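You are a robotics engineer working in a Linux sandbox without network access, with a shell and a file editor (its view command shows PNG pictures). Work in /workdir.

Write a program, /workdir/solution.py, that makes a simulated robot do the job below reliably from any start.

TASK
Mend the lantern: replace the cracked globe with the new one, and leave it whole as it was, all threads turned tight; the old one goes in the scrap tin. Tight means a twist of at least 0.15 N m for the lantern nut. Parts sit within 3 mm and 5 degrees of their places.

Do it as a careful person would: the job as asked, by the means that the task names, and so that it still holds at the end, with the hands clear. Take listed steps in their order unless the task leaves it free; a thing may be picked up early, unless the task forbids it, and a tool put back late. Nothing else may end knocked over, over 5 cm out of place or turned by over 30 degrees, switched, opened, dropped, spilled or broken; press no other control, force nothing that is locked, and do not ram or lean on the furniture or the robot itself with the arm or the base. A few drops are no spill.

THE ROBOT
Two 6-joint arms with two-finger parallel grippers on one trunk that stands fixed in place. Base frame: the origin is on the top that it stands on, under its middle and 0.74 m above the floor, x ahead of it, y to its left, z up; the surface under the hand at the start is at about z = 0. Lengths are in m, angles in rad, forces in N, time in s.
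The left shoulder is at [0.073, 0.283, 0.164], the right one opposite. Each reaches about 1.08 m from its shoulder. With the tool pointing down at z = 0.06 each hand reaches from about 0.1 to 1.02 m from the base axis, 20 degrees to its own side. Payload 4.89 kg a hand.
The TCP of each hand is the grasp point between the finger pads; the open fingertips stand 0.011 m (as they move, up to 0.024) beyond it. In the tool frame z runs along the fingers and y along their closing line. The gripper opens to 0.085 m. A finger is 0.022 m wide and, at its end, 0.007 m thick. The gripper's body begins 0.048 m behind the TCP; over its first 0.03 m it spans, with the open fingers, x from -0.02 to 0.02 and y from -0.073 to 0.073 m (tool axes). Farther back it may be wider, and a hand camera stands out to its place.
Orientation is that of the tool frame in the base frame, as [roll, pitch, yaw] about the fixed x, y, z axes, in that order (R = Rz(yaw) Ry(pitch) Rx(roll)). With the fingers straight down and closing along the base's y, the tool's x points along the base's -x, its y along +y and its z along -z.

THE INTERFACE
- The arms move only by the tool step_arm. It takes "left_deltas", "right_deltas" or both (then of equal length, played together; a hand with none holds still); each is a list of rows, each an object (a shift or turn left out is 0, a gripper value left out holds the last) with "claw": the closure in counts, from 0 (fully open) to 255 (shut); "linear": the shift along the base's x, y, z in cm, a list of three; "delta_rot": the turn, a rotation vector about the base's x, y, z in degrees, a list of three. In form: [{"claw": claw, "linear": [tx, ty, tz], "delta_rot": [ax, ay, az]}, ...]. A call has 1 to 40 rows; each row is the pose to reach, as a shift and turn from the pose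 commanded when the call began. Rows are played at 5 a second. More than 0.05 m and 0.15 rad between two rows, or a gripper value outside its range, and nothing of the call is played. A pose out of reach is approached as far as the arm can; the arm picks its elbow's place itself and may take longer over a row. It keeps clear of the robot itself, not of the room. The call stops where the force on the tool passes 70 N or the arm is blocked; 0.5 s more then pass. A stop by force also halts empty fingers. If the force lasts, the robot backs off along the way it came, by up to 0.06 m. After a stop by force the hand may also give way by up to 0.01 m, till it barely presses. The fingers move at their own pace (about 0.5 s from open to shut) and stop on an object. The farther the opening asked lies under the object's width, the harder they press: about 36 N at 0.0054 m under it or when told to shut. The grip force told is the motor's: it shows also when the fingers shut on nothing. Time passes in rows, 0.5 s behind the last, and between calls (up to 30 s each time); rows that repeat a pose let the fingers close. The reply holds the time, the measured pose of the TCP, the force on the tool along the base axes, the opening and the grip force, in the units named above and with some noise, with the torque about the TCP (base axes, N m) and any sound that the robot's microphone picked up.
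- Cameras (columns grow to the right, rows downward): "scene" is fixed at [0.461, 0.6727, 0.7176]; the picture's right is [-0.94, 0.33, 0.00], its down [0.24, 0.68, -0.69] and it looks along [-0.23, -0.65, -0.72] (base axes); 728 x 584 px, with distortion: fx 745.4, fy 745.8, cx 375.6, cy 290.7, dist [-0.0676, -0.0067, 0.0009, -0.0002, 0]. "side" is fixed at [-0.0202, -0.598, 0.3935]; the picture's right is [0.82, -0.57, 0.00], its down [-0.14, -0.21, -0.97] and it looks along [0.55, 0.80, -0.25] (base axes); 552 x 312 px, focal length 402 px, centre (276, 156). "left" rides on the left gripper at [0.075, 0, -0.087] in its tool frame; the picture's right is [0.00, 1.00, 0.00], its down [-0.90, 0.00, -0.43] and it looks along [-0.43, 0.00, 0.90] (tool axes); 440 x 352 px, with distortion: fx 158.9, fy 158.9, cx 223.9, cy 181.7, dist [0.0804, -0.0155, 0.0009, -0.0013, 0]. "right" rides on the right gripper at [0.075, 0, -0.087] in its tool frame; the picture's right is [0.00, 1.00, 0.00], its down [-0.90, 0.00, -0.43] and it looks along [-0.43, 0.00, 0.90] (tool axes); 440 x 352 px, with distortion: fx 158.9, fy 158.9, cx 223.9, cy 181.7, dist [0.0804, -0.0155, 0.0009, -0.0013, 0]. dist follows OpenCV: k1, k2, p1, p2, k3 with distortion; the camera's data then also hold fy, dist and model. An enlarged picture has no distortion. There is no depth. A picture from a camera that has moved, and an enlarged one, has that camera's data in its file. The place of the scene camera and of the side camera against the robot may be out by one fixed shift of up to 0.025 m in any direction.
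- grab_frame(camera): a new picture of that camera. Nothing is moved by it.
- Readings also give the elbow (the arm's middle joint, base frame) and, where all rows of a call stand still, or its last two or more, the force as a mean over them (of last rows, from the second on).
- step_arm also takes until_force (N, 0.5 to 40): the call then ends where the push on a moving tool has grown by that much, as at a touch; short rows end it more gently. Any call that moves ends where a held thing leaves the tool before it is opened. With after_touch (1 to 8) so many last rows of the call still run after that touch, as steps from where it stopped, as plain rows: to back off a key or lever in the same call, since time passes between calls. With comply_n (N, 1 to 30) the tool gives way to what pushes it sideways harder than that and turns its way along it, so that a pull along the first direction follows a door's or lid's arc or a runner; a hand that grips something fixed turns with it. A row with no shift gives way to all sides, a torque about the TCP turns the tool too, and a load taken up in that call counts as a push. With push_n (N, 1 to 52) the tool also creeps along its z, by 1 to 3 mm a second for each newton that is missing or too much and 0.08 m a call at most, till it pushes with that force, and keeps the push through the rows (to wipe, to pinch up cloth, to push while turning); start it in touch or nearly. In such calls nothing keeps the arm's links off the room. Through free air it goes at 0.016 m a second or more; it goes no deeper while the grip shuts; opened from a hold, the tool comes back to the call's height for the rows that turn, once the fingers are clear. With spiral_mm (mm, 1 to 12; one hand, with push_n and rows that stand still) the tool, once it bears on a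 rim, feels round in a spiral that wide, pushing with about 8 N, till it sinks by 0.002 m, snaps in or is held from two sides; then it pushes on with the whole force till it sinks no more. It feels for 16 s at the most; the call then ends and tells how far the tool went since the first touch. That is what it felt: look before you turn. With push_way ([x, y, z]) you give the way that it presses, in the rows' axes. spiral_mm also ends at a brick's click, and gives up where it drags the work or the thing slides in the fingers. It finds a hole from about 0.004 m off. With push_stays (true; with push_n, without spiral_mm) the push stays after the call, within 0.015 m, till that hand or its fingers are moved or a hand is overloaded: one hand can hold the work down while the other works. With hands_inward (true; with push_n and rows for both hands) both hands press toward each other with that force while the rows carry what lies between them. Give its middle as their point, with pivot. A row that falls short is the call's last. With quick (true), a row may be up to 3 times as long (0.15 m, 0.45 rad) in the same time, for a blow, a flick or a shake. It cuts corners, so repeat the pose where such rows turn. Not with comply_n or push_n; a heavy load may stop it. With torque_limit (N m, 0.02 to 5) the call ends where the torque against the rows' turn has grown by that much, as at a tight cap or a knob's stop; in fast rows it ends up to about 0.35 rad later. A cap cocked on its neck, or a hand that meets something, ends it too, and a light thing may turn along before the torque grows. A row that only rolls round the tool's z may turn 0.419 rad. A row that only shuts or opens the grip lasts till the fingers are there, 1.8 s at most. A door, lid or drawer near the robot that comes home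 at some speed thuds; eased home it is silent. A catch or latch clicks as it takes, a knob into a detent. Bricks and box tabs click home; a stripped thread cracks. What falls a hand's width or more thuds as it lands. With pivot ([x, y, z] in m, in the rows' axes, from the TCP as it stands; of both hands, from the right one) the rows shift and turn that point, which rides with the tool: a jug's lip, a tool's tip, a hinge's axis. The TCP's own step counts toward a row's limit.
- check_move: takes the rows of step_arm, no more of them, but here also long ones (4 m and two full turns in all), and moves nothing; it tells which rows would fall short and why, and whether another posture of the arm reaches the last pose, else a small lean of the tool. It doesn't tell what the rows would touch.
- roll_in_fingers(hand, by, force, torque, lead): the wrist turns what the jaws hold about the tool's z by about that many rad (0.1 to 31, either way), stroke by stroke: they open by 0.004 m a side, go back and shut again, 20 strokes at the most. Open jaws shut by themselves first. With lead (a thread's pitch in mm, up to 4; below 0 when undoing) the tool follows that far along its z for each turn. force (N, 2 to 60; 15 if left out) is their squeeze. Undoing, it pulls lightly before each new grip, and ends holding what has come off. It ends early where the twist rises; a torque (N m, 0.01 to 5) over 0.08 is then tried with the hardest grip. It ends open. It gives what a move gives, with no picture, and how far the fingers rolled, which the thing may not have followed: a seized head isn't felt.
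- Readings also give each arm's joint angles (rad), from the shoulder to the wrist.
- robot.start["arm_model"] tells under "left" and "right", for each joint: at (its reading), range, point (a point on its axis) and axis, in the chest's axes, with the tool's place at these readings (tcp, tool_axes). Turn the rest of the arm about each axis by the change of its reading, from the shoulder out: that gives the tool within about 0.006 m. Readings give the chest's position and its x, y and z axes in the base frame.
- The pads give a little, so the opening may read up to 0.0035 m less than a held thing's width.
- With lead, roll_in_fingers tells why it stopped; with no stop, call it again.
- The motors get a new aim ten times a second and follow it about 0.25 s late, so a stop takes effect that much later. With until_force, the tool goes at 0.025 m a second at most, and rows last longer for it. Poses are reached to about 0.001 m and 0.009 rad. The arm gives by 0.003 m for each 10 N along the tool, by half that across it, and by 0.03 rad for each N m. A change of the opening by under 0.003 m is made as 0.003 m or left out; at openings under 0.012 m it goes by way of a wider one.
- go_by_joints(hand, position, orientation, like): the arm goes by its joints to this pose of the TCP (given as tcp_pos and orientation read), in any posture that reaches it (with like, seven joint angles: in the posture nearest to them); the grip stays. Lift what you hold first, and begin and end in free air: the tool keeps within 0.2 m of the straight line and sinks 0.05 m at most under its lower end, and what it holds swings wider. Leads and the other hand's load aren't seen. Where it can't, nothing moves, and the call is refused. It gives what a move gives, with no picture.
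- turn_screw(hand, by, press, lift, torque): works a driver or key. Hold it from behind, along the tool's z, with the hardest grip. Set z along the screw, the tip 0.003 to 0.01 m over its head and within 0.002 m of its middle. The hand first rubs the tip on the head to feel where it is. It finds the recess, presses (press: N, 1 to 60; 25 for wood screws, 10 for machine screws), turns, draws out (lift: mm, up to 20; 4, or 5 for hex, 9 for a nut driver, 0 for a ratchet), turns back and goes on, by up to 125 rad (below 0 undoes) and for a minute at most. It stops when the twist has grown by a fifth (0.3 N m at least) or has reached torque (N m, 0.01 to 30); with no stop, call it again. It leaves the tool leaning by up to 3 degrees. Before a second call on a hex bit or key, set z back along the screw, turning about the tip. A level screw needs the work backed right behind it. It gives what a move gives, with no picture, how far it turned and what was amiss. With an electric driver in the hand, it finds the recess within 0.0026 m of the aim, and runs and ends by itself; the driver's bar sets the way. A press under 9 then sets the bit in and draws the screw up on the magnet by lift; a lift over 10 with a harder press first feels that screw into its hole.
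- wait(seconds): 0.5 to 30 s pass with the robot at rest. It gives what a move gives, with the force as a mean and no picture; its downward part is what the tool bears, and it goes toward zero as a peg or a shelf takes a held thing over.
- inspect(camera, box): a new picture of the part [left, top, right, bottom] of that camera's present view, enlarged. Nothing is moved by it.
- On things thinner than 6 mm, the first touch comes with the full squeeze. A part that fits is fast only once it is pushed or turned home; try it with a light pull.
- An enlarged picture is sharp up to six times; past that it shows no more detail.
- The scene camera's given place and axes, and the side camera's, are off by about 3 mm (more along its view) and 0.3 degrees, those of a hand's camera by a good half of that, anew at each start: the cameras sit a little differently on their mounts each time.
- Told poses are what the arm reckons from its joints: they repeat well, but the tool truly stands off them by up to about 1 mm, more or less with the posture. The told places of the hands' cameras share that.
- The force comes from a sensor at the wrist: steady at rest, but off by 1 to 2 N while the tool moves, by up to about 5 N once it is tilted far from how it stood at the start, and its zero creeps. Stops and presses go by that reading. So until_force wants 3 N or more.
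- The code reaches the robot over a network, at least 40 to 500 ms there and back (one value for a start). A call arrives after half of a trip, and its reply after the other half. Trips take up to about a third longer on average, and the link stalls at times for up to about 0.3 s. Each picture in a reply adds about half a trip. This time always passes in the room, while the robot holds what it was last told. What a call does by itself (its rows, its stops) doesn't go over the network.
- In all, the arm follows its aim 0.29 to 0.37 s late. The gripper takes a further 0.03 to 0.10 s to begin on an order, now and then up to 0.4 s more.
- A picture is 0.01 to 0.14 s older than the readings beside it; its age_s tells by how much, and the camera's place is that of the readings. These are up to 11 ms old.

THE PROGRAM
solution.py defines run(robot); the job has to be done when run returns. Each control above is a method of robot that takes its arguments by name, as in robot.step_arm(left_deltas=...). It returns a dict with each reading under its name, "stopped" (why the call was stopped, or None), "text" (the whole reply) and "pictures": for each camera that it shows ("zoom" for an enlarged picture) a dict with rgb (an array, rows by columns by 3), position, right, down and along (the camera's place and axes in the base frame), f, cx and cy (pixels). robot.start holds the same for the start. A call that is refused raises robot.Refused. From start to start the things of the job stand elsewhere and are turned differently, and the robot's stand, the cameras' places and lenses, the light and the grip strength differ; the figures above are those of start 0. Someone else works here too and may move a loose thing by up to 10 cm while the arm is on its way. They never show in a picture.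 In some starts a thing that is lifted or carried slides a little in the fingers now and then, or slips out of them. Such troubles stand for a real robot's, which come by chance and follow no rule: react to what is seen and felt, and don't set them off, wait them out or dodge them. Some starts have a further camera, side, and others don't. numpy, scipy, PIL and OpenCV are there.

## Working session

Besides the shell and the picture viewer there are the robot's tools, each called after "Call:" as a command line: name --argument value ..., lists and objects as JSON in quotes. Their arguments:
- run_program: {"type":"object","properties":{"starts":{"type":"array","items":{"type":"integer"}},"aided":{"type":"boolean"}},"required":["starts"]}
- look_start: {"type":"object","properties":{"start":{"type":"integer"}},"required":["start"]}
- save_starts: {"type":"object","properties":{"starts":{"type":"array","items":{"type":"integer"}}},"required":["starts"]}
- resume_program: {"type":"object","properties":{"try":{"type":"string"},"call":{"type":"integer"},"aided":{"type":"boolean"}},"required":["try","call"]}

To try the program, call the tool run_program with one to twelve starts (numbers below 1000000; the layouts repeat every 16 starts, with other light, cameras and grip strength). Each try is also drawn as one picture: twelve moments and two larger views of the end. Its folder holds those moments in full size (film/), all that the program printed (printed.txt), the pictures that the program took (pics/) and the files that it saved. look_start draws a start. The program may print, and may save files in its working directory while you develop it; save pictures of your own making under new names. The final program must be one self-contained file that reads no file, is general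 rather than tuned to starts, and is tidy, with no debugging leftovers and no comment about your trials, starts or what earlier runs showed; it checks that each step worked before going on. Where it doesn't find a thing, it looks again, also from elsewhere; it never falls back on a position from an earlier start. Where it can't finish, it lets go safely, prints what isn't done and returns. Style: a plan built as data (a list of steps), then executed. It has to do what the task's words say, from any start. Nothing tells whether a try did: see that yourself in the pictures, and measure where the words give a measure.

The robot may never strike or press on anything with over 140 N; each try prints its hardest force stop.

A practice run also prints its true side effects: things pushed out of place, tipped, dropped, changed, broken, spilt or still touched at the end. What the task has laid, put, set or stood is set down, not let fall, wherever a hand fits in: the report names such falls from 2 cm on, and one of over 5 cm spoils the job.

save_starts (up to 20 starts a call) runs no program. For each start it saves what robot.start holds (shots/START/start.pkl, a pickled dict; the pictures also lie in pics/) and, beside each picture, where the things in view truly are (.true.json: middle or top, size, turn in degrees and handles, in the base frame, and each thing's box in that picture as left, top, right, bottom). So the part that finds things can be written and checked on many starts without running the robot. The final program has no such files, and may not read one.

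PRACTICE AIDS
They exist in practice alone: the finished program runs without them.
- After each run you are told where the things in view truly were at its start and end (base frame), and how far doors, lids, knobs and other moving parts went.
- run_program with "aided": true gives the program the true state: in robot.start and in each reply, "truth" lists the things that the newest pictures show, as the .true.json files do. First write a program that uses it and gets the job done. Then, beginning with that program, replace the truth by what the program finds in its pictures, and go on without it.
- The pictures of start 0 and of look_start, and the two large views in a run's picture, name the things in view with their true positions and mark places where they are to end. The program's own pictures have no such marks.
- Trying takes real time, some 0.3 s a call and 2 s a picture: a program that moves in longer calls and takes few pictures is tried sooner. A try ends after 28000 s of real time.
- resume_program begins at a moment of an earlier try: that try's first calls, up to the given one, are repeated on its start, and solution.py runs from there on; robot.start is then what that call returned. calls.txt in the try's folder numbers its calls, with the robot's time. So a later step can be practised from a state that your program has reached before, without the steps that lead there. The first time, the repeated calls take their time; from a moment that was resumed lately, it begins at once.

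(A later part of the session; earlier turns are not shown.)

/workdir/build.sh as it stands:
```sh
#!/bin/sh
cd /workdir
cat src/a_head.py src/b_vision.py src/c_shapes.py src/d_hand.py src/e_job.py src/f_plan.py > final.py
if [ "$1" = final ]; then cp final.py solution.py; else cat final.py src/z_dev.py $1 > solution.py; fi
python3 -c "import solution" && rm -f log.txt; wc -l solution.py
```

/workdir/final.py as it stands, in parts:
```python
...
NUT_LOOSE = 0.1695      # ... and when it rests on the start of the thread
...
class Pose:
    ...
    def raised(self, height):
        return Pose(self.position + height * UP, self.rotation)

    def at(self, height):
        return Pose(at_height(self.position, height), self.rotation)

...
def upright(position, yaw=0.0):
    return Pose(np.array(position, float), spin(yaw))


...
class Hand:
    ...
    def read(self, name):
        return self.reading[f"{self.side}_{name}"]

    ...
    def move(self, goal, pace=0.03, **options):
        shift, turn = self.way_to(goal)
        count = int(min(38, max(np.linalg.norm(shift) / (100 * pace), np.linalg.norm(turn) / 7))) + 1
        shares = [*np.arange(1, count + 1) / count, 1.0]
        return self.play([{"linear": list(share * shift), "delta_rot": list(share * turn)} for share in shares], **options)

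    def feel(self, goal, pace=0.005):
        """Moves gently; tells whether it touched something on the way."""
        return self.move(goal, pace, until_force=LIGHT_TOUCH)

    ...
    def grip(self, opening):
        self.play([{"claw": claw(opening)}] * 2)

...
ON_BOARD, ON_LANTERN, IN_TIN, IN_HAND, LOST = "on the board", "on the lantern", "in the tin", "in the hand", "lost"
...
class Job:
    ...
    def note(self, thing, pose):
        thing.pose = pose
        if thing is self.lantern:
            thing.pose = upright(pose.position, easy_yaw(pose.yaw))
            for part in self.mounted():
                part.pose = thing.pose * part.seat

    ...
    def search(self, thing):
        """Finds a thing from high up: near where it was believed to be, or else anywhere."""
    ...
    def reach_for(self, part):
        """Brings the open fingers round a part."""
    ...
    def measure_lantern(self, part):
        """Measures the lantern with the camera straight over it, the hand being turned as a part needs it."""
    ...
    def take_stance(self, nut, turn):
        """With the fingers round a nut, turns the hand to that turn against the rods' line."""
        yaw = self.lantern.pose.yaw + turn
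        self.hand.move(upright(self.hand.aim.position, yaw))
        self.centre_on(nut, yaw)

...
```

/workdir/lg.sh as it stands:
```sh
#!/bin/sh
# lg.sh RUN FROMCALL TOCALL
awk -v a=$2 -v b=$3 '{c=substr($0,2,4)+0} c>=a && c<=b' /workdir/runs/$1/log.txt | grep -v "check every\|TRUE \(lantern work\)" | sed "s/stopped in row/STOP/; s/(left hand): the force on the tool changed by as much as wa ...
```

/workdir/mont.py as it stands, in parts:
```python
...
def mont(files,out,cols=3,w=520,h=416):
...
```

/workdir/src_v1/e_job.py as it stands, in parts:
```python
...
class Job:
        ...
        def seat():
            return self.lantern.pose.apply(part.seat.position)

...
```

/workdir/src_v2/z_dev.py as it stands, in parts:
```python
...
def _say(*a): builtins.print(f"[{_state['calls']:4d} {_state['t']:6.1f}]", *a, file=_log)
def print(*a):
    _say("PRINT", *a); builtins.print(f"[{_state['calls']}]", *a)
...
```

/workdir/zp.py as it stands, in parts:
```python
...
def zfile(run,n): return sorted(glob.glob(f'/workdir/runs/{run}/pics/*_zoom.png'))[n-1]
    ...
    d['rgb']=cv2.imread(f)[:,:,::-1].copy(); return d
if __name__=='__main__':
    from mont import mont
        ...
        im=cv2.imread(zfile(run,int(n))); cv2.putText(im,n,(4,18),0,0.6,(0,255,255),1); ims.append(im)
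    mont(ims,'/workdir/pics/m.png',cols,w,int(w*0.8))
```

```bash
cd /workdir && cat > t_stuck.py <<'EOF'
import re,sys,glob
for f in sorted(sum([glob.glob(f'runs/{p}*/log.txt') for p in sys.argv[1:]],[])):
    L=open(f).read().split('\n'); step=''
    for i,l in enumerate(L):
        if 'STEP' in l: step=l.split('STEP')[1][:22]
        if re.search(r'close_on \w+ nut',l) and ('unscrew' in step or 'take' in step):
            arms=[k for k in range(max(0,i-40),i) if ' arm ' in L[k]][-3:]
            nxt=[k for k in range(i,min(len(L),i+6)) if ' arm ' in L[k]][:1]
            def info(k):
                m=re.search(r'yaw (\S+) F \[(.*?)\] Mz (\S+) w (\S+) g (\S+)',L[k]); s=f"Mz {m[3]:>5} w {m[4]} g {m[5]}"
                j=k+1; tr=[]
                while 'TRUE' in L[j]:
                    t=re.search(r'TRUE lantern (nut|tank) \[(.*?)\] yaw (\S+) tilt (\S+) \[(.*?)\]',L[j])
                    if t and (t[1]=='tank' or 0.157<float(t[2].split(',')[2])<0.2): tr.append(t[1][0]+t[3][:-2]+('' if t[4]=='0' else '/t'+t[4]))
                    j+=1
                return s+' '+','.join(tr)+(' STUCK' if 'stopped' in L[k] else '')
            print(f.split('/')[1][:3],f.split('start')[1][:-8].rjust(2),l[1:5],' | '.join(info(k).ljust(38) for k in arms[:2]+nxt))
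EOF
python3 t_stuck.py 016 014
```

```text
014 32   67 Mz   0.0 w 0.0269 g 18.8 n161          | Mz -0.01 w 0.0269 g 19.0 n-144         | Mz   0.0 w 0.0269 g 19.1 n-117        
014 32  121 Mz -0.02 w 0.0269 g 19.0               | Mz   0.0 w 0.0269 g 19.5 n169          | Mz -0.01 w 0.0269 g 18.8 n-164        
014 33   65 Mz   0.0 w 0.0289 g 28.3 n155          | Mz   0.0 w 0.0289 g 28.1 n-150         | Mz   0.0 w 0.0289 g 28.2 n-122        
014 33  119 Mz  0.01 w 0.0279 g 27.8 n39           | Mz  0.01 w 0.0279 g 27.7 n94           | Mz  0.01 w 0.0279 g 27.7 n122         
014 34   67 Mz -0.02 w 0.0269 g 16.4 n82           | Mz -0.01 w 0.0269 g 16.6 n137          | Mz -0.02 w 0.0269 g 16.9 n165         
014 34  123 Mz -0.03 w 0.0269 g 18.3 t-119,n84     | Mz -0.02 w 0.0269 g 18.2 n139          | Mz -0.04 w 0.0269 g 18.4 n167         
014 35   67 Mz  0.03 w 0.0283 g 31.7               | Mz   0.0 w 0.0271 g 24.7 n-30          | Mz  0.03 w 0.0271 g 24.2 n-29 STUCK   
014 35   92 Mz -0.01 w 0.0288 g 31.7 n-98          | Mz  0.03 w 0.0288 g 31.9 n-43          | Mz -0.01 w 0.0288 g 32.0 n-15         
014 35  148 Mz  0.02 w 0.0288 g 35.6 n-100         | Mz  0.01 w 0.0288 g 35.8 n-45          | Mz -0.01 w 0.0288 g 35.9 n-18         
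014 36   65 Mz   0.0 w 0.0288 g 29.6 n128          | Mz   0.0 w 0.0288 g 29.9 n-177         | Mz   0.0 w 0.0288 g 29.2 n-149        
014 36  122 Mz -0.01 w 0.0288 g 29.8 n-52          | Mz   0.0 w 0.0288 g 29.4 n3            | Mz   0.0 w 0.0288 g 28.9 n31          
014 37   66 Mz -0.02 w 0.0268 g 16.9 n123          | Mz -0.01 w 0.0268 g 16.9 n179          | Mz   0.0 w 0.0268 g 16.9 n-154        
014 37  120 Mz -0.01 w 0.0268 g 17.3 n170          | Mz   0.0 w 0.0268 g 17.3 n-135         | Mz -0.01 w 0.0268 g 16.7 n-107        
014 38   68 Mz  0.01 w 0.0267 g 19.8 n30           | Mz -0.01 w 0.0267 g 19.9 n85           | Mz   0.0 w 0.0267 g 20.1 n112         
014 38  125 Mz   0.0 w 0.0287 g 27.3               | Mz   0.0 w 0.0287 g 26.3 n109          | Mz   0.0 w 0.0287 g 26.6 n137         
014 39   65 Mz   0.0 w 0.0277 g 18.6 n-169         | Mz  0.01 w 0.027 g 16.6 n-120          | Mz -0.01 w 0.027 g 16.6 n-93          
014 39  122 Mz  0.02 w 0.0289 g 25.4 n-108         | Mz   0.0 w 0.0289 g 25.9 n-53          | Mz -0.01 w 0.0289 g 24.6 n-25         
014 40   66 Mz -0.01 w 0.0266 g 17.0 t-110,n-179   | Mz   0.0 w 0.0266 g 17.4 n-124         | Mz   0.0 w 0.0266 g 17.2 n-96         
014 40  120 Mz  0.01 w 0.0289 g 28.4               | Mz  0.01 w 0.0289 g 28.2 n-93          | Mz   0.0 w 0.0289 g 28.0 n-65         
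014 41   67 Mz -0.02 w 0.0277 g 17.5 n-3           | Mz -0.02 w 0.0277 g 17.3 n52           | Mz -0.01 w 0.0266 g 15.4 n74          
014 41  123 Mz   0.0 w 0.0281 g 20.3 n29           | Mz -0.01 w 0.0281 g 20.3 n84           | Mz -0.02 w 0.0281 g 20.3 n111         
014 46   64 Mz   0.0 w 0.0269 g 25.8 n-50          | Mz  0.02 w 0.0269 g 26.1 n5            | Mz   0.0 w 0.0269 g 25.7 n32          
014 46  118 Mz   0.0 w 0.0289 g 34.5               | Mz   0.0 w 0.0289 g 34.4 n-54          | Mz -0.01 w 0.0289 g 34.1 n-27         
014 47   65 Mz -0.02 w 0.0269 g 22.2 n-108         | Mz -0.01 w 0.0269 g 22.7 n-53          | Mz -0.01 w 0.0269 g 23.1 n-25         
014 47  121 Mz   0.0 w 0.0272 g 22.6 n-66          | Mz   0.0 w 0.0272 g 23.0 n-11          | Mz -0.02 w 0.0269 g 23.3 n17          
016  0   65 Mz -0.01 w 0.0288 g 35.2 n144          | Mz -0.01 w 0.0288 g 34.5 n-161/t1      | Mz -0.01 w 0.0288 g 35.1 n-134/t1     
016  0  121 Mz   0.0 w 0.0288 g 34.8 n-172         | Mz   0.0 w 0.0288 g 35.0 n-118         | Mz -0.01 w 0.0288 g 35.2 n-90         
016  0  151 Mz -0.08 w 0.0272 g 27.4               | Mz -0.51 w 0.0272 g 26.8 t-62,n-57     | Mz  0.02 w 0.0272 g 27.4 t-58 STUCK   
016  0  181 Mz -0.01 w 0.0284 g 35.1               | Mz  0.01 w 0.0284 g 35.0 t1,n5         | Mz -0.02 w 0.0284 g 35.1 n33          
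016  1   68 Mz  0.02 w 0.0267 g 18.9 n4            | Mz  0.02 w 0.0267 g 18.7 n59           | Mz -0.01 w 0.0267 g 19.1 n86          
016  1  127 Mz   0.0 w 0.0288 g 23.1 n-14          | Mz -0.01 w 0.0288 g 23.1 n41           | Mz -0.03 w 0.0288 g 23.6 n69          
016 10   66 Mz   0.0 w 0.0288 g 25.7 n100          | Mz  0.01 w 0.0288 g 25.8 n155          | Mz   0.0 w 0.0288 g 25.7 n-178        
016  2   65 Mz -0.01 w 0.0284 g 20.8               | Mz -0.02 w 0.0284 g 20.3 n-98          | Mz -0.03 w 0.0284 g 20.5 n-70         
016  2  121 Mz -0.02 w 0.0288 g 21.5               | Mz -0.03 w 0.0288 g 21.8 n-25          | Mz -0.02 w 0.0288 g 21.7 n3           
016  3   64 Mz  0.01 w 0.0289 g 28.9 n172          | Mz  0.01 w 0.0289 g 28.3 n-132         | Mz   0.0 w 0.0289 g 29.0 n-105        
016  5   70 Mz  0.04 w 0.0288 g 38.6 n144          | Mz  0.04 w 0.0288 g 39.2 n-161         | Mz  0.01 w 0.0288 g 39.4 n-133        
016  5  128 Mz  0.03 w 0.0285 g 38.6 n68           | Mz  0.02 w 0.0285 g 38.6 n123          | Mz  0.02 w 0.0285 g 38.9 n150         
016  5  165 Mz  0.02 w 0.0288 g 38.7 n3            | Mz  0.03 w 0.0285 g 39.4 n58           | Mz  0.03 w 0.0285 g 38.9 n85          
016  6   65 Mz  0.02 w 0.028 g 17.3 n-69           | Mz   0.0 w 0.028 g 16.9 n-14           | Mz -0.02 w 0.028 g 16.9 n14           
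016  6   94 Mz  0.01 w 0.0269 g 16.8               | Mz -0.23 w 0.028 g 17.7                | Mz  0.01 w 0.0287 g 19.6 t-80,n27 STUCK
016  6  119 Mz   0.0 w 0.0283 g 16.9 n-26          | Mz  0.04 w 0.0283 g 17.0 n29           | Mz   0.0 w 0.0283 g 17.2 n56          
016  6  148 Mz -0.02 w 0.0287 g 19.8               | Mz -0.09 w 0.0287 g 18.9               | Mz  0.01 w 0.0287 g 18.5 n60 STUCK    
016  6  173 Mz  0.01 w 0.0287 g 19.3 t-77          | Mz -0.12 w 0.0287 g 19.1               | Mz  0.03 w 0.0287 g 18.3 n60 STUCK    
016  6  198 Mz  0.02 w 0.0269 g 17.0 n-10          | Mz  0.03 w 0.0269 g 16.9 n45           | Mz   0.0 w 0.0269 g 17.2 n73          
016  6  256 Mz   0.0 w 0.0287 g 20.1               | Mz  0.01 w 0.0287 g 19.3 n-107         | Mz   0.0 w 0.0287 g 19.8 n-79         
016  7   69 Mz   0.0 w 0.0289 g 22.0 n-64          | Mz   0.0 w 0.0289 g 22.2 n-9           | Mz   0.0 w 0.0289 g 22.1 n19          
016  7  128 Mz  0.01 w 0.0289 g 22.1 n-25          | Mz  0.02 w 0.0289 g 21.9 n31           | Mz  0.02 w 0.0289 g 22.2 n58          
016  8   67 Mz   0.0 w 0.0287 g 34.0               | Mz -0.02 w 0.0287 g 33.9 n128          | Mz   0.0 w 0.0287 g 34.0 n155         
016  8   96 Mz  0.01 w 0.0287 g 34.4 t-105         | Mz -0.52 w 0.0273 g 26.0 t-81,n-171    | Mz  0.01 w 0.0267 g 25.9 t-77,n-170 STUCK
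016  8  125 Mz   0.0 w 0.0287 g 34.4 n-168         | Mz -0.35 w 0.0287 g 29.5 t-61,n-151    | Mz   0.0 w 0.0287 g 30.4 n-152 STUCK  
016  8  156 Mz -0.02 w 0.0287 g 34.9 n119          | Mz -0.02 w 0.0287 g 34.4 n174          | Mz -0.01 w 0.0287 g 34.7 n-158        
016  9   65 Mz  0.01 w 0.0269 g 19.7 n-97          | Mz   0.0 w 0.0269 g 19.8 n-42          | Mz   0.0 w 0.0269 g 19.5 n-14         
```

```bash
cd /workdir && cat > x_stuck.py <<'EOF'
def _go(job):
    nut = job.parts["first nut"]; hand = job.hand
    nut.place = ON_LANTERN; job.held = None; nut.seat = nut.seat.at(NUT_LOOSE)
    job.note(job.lantern, upright([0.385, 0.051, 0], -110))
    job.measure_lantern(nut); job.reach_for(nut); job.take_stance(nut, 0)
    z = hand.aim.position[2]
    def turn(by, n):
        for _ in range(n): hand.move(upright(hand.aim.position, hand.aim.yaw + by))
    def pull():
        _say("PULL"); s = hand.feel(hand.aim.raised(0.004), pace=0.001); hand.move(hand.aim.at(z)); _say("PULLED", s)
    hand.grip(0.022); pull()
    _say("CCW"); turn(5, 4); pull()
    _say("CW"); turn(-15, 5); pull()
    _say("CCW"); turn(15, 7); pull()
    hand.grip(0.038)
    out = hand.robot.roll_in_fingers(hand="left", by=-3.0, lead=-1); _say(out["text"])
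EOF
python3 mk_resume.py 016_start8 99 x_stuck.py
```

```text
1266 solution.py
calls 75
```

Call:
resume_program --try "016_start8" --call 75 --aided true

```text
start 8: the program ran to its end; ended at 293 s after 42 calls; force stops 0; side effects: none; picture: runs/017_start8/film.png
truly, at the start (base frame, m): lantern tank middle [0.385, 0.051, 0.086], turned -110.0 degrees; globe middle [0.455, 0.203, 0.057], turned 18.0 degrees; lantern hood middle [0.385, 0.051, 0.17], turned -110.0 degrees; lantern nut middle [0.401, 0.096, 0.155], turned -110.0 degrees; lantern nut middle [0.369, 0.006, 0.155], turned -110.0 degrees; cracked globe middle [0.385, 0.051, 0.097], turned -110.0 degrees; scrap tin top [0.384, -0.208, 0.016], turned -90.0 degrees; right fifth garden window middle [0.88, 0.418, 0.229], turned to 0.0 degrees (shut 0.0, open 70.0); scrap tin middle [0.384, -0.208, 0.025], turned -90.0 degrees; lantern leaflet middle [0.626, -0.003, 0.133], turned -93.0 degrees; lantern work board middle [0.362, 0.002, 0.006], turned -90.0 degrees
truly, at the end (base frame, m): lantern tank middle [0.384, 0.05, 0.086], turned -109.0 degrees; globe middle [0.455, 0.203, 0.057], turned 18.0 degrees; lantern hood middle [0.384, 0.05, 0.17], turned -109.0 degrees; lantern nut middle [0.4, 0.095, 0.155], turned -109.0 degrees; lantern nut middle [0.368, 0.005, 0.162], turned 0.0 degrees; cracked globe middle [0.384, 0.05, 0.097], turned -110.0 degrees; scrap tin top [0.384, -0.208, 0.016], turned -90.0 degrees; lantern work board middle [0.362, 0.002, 0.006], turned -90.0 degrees; scrap tin middle [0.384, -0.208, 0.025], turned -90.0 degrees; lantern leaflet middle [0.626, -0.003, 0.133], turned -93.0 degrees
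truly, parts that move: right fifth garden window turns from 0 (shut) to 70 (open) degrees: 0 at the start, 0 to 0 on the way, 0 at the end
```

```bash
cd /workdir && ./lg.sh 017_start8 12 50 | grep -v "picture\|spot\|TRUE \(cracked\|lantern hood\|scrap\|globe\)\|0.155\] yaw" | cut -c1-150; tail -22 runs/017_start8/log.txt | grep -v "^left\|^right\|^chest" | cut -c1-300
```

```text
[ 12 225.5] arm 2 [0.3685, 0.0055, 0.1837] yaw -109.9 F [0.1, 0.2, -0.4] Mz 0.01 w 0.038 g 0.0 
[ 13 227.1] arm 2 [0.3684, 0.0055, 0.1838] yaw -109.9 F [0.2, 0.1, -0.7] Mz 0.0 w 0.0287 g 34.4 
[ 13 227.1] PULL
[ 14 228.6] arm 6 uf [0.3684, 0.0055, 0.1838] yaw -109.9 F [0.3, 0.1, -0.9] Mz 0.0 w 0.0287 g 34.6 STOP 4 
[ 15 229.9] arm 2 [0.3684, 0.0055, 0.1838] yaw -109.9 F [0.3, 0.1, -1.0] Mz 0.0 w 0.0287 g 34.4 
[ 15 229.9] PULLED True
[ 15 229.9] CCW
[ 16 231.2] arm 2 [0.3684, 0.0054, 0.1838] yaw -105.4 F [0.5, -0.4, 0.0] Mz -0.23 w 0.0287 g 34.1 
[ 16 231.2] TRUE lantern nut [0.368, 0.005, 0.162] yaw 160.0 tilt 0 [0.154, 0.17]
[ 17 232.5] arm 2 [0.3684, 0.0054, 0.1838] yaw -100.4 F [0.7, 0.0, 0.0] Mz -0.12 w 0.0284 g 32.6 
[ 18 234.5] arm 2 [0.3684, 0.0053, 0.1838] yaw -94.9 F [0.4, -0.1, 0.8] Mz -0.02 w 0.0281 g 25.3 
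[ 19 236.5] arm 2 [0.3684, 0.0053, 0.1838] yaw -89.9 F [0.3, 0.2, -0.2] Mz -0.03 w 0.0267 g 25.5 
[ 19 236.5] TRUE lantern nut [0.368, 0.005, 0.161] yaw 157.0 tilt 0 [0.153, 0.17]
[ 19 236.5] PULL
[ 20 238.0] arm 6 uf [0.3684, 0.0053, 0.1839] yaw -89.9 F [0.6, 0.4, -0.4] Mz -0.01 w 0.0267 g 25.8 STOP 4 
[ 20 238.0] TRUE lantern nut [0.368, 0.005, 0.162] yaw 157.0 tilt 0 [0.154, 0.17]
[ 21 239.3] arm 2 [0.3684, 0.0053, 0.1838] yaw -89.9 F [0.4, 0.1, -0.6] Mz -0.01 w 0.0267 g 25.5 
[ 21 239.3] PULLED True
[ 21 239.3] CW
[ 22 241.0] arm 4 [0.3684, 0.0053, 0.1838] yaw -104.7 F [0.1, 0.4, -0.3] Mz 0.0 w 0.0267 g 25.3 
[ 22 241.0] TRUE lantern nut [0.368, 0.005, 0.161] yaw 142.0 tilt 0 [0.153, 0.169]
[ 23 242.7] arm 4 [0.3684, 0.0052, 0.1838] yaw -119.9 F [0.8, 0.0, 0.2] Mz 0.0 w 0.0267 g 24.9 
[ 23 242.7] TRUE lantern nut [0.368, 0.005, 0.161] yaw 127.0 tilt 0 [0.153, 0.17]
[ 24 244.4] arm 4 [0.3684, 0.0052, 0.1838] yaw -134.9 F [0.7, -0.2, -0.4] Mz 0.0 w 0.0267 g 25.5 
[ 24 244.4] TRUE lantern nut [0.368, 0.005, 0.161] yaw 112.0 tilt 0 [0.153, 0.17]
[ 25 246.2] arm 4 [0.3683, 0.0053, 0.1838] yaw -150.1 F [0.0, 0.5, -0.5] Mz 0.01 w 0.0267 g 25.5 
[ 25 246.2] TRUE lantern nut [0.368, 0.005, 0.161] yaw 97.0 tilt 0 [0.153, 0.169]
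[ 26 247.9] arm 4 [0.3683, 0.0053, 0.1838] yaw -165.0 F [-0.3, 0.3, -0.7] Mz 0.04 w 0.0267 g 25.7 
[ 26 247.9] TRUE lantern nut [0.368, 0.005, 0.161] yaw 82.0 tilt 0 [0.153, 0.169]
[ 26 247.9] PULL
[ 27 249.4] arm 6 uf [0.3683, 0.0053, 0.1838] yaw -165.0 F [-0.6, 0.3, -0.5] Mz 0.02 w 0.0267 g 25.0 STOP 4 
[ 28 250.7] arm 2 [0.3683, 0.0053, 0.1838] yaw -165.0 F [-0.3, 0.1, -0.4] Mz 0.03 w 0.0267 g 25.1 
[ 28 250.7] PULLED True
[ 28 250.7] CCW
[ 29 252.4] arm 4 [0.3683, 0.0053, 0.1838] yaw -150.1 F [-0.3, 0.5, -0.3] Mz -0.02 w 0.0267 g 25.3 
[ 30 254.1] arm 4 [0.3683, 0.0053, 0.1838] yaw -134.9 F [0.3, 0.0, 0.2] Mz -0.01 w 0.0267 g 25.9 
[ 31 255.8] arm 4 [0.3683, 0.0053, 0.1838] yaw -120.0 F [0.2, 0.0, -0.1] Mz 0.0 w 0.0267 g 25.3 
[ 32 257.6] arm 4 [0.3683, 0.0052, 0.1838] yaw -104.8 F [0.3, 0.8, 0.4] Mz 0.0 w 0.0267 g 25.7 
[ 33 259.2] arm 4 [0.3683, 0.0052, 0.1838] yaw -89.9 F [0.3, 0.1, 0.7] Mz -0.01 w 0.0267 g 25.4 
[ 34 261.0] arm 4 [0.3683, 0.0052, 0.1838] yaw -74.8 F [-0.3, 0.3, 0.5] Mz 0.01 w 0.0267 g 26.0 
[ 34 261.0] TRUE lantern nut [0.368, 0.005, 0.161] yaw 172.0 tilt 0 [0.153, 0.17]
[ 35 262.7] arm 4 [0.3683, 0.0052, 0.1838] yaw -59.9 F [0.2, -0.1, 0.3] Mz -0.02 w 0.0267 g 25.0 
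[ 35 262.7] TRUE lantern nut [0.368, 0.005, 0.161] yaw -173.0 tilt 0 [0.153, 0.17]
[ 35 262.7] PULL
[ 36 264.8] arm 6 uf [0.368, 0.0051, 0.1874] yaw -59.9 F [0.6, 0.4, -0.5] Mz -0.02 w 0.0267 g 24.8 
[ 36 264.8] TRUE lantern nut [0.368, 0.005, 0.165] yaw -173.0 tilt 0 [0.157, 0.173]
[ 37 266.1] arm 2 [0.3682, 0.0051, 0.1839] yaw -59.9 F [0.9, -0.2, 0.1] Mz -0.01 w 0.0267 g 25.1 
[ 37 266.1] PULLED False
[ 38 267.6] arm 2 [0.3681, 0.0051, 0.1839] yaw -59.9 F [1.0, 0.2, -0.4] Mz -0.02 w 0.038 g 0.1 
[ 38 267.6] TRUE lantern nut [0.368, 0.005, 0.162] yaw -173.0 tilt 0 [0.153, 0.17]
[ 39 292.6] TRUE lantern tank [0.384, 0.05, 0.086] yaw -109.0 tilt 0 [0.012, 0.16]
[ 39 292.6] TRUE lantern nut [0.368, 0.005, 0.162] yaw 0.0 tilt 0 [0.154, 0.17]
[ 39 292.6] t: 292.6
fingers rolled: -3.002
strokes: 3
```

```bash
cd /workdir && cat > t_rec.py <<'EOF'
import glob,re
def recs(pat='016'):
    out=[]
    for f in sorted(glob.glob(f'/workdir/runs/{pat}*/log.txt')):
        for l in open(f):
            if ' REC {' in l:
                d=eval(l.split('REC ')[1]); d['run']=f.split('/')[-2]
                if not d['seated']: out.append(d)
    return out
if __name__=='__main__':
    from zp import *; from mont import mont
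    R=recs()
    for i,d in enumerate(R): print(i,d['run'],d['part'],d['centre'],d['tilt'],d['z'],d['pics'])
    def sheet(sel,name):
        ims=[]
        for i,d in sel:
            for n in (d['pics']*3)[1:3]:
                im=cv2.imread(zfile(d['run'],n)); cv2.putText(im,f"{i} t{d['tilt']}",(4,24),0,0.9,(0,255,255),2); ims.append(im)
        mont(ims,name,6,250,200)
    sheet([(i,d) for i,d in enumerate(R) if 'nut' in d['part']],'pics/m.png')
    sheet([(i,d) for i,d in enumerate(R) if 'nut' not in d['part']],'pics/m2.png')
EOF
python3 t_rec.py
```

```text
0 016_start0 first nut [0.475, 0.036, 0.008] 0 [0.0, 0.016] [24, 25, 26, 27]
1 016_start0 second nut [0.246, 0.261, 0.025] 90 [0.006, 0.044] [59, 60, 61, 62]
2 016_start0 hood [0.396, 0.154, 0.176] 21 [0.133, 0.219] [68, 69, 70, 71]
3 016_start1 first nut [0.39, -0.161, 0.024] 0 [0.016, 0.032] [25, 26, 27, 28]
4 016_start1 second nut [0.392, 0.019, 0.161] 90 [0.142, 0.18] [44, 45, 46, 47]
5 016_start10 first nut [0.285, 0.065, 0.161] 90 [0.142, 0.18] [24, 25, 26, 27]
6 016_start2 first nut [0.479, -0.087, 0.008] 0 [0.0, 0.016] [24, 25, 26, 27]
7 016_start2 second nut [0.484, 0.023, 0.008] 0 [0.0, 0.016] [42, 43, 44, 45]
8 016_start2 hood [0.107, 0.172, 0.024] 109 [-0.024, 0.072] [53, 54, 55, 56]
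9 016_start2 cracked globe [0.478, 0.069, 0.045] 180 [0.0, 0.09] [68, 69, 70, 71]
10 016_start2 new globe [0.415, 0.115, 0.039] 90 [0.011, 0.067] [75, 76, 77, 78]
11 016_start5 first nut [0.403, 0.074, 0.025] 90 [0.006, 0.044] [26, 27, 28, 29]
12 016_start5 second nut [0.56, 0.377, 0.008] 180 [0.0, 0.016] [56, 57, 58, 59]
13 016_start5 hood [0.362, 0.22, 0.17] 0 [0.144, 0.196] [63, 64, 65, 66]
14 016_start5 new globe [0.256, 0.355, 0.039] 90 [0.004, 0.074] [70, 71, 72, 73]
15 016_start6 first nut [0.253, 0.229, 0.025] 90 [0.006, 0.044] [61, 62, 63, 64]
16 016_start6 second nut [0.206, 0.075, 0.02] 180 [0.012, 0.028] [80, 81, 82, 83]
17 016_start6 hood [0.226, -0.03, 0.154] 25 [0.101, 0.206] [87, 88, 89, 90]
18 016_start6 new globe [0.384, 0.162, 0.057] 0 [0.012, 0.102] [94, 95, 96, 97]
19 016_start7 first nut [0.198, 0.05, 0.025] 90 [0.006, 0.044] [26, 27, 28, 29]
20 016_start7 second nut [0.346, 0.199, 0.02] 0 [0.012, 0.028] [45, 46, 47, 48]
21 016_start7 hood [0.447, 0.015, 0.026] 158 [-0.023, 0.074] [60, 61, 62, 63]
22 016_start7 cracked globe [0.442, 0.044, 0.046] 100 [0.004, 0.087] [67, 68, 69, 70]
23 016_start7 new globe [0.367, 0.207, 0.063] 19 [0.01, 0.117] [74, 75, 76, 77]
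24 016_start8 first nut [0.321, 0.097, 0.155] 0 [0.147, 0.163] [52, 53, 54, 55]
25 016_start9 first nut [0.297, 0.058, 0.161] 90 [0.142, 0.18] [24, 25, 26, 27]
```

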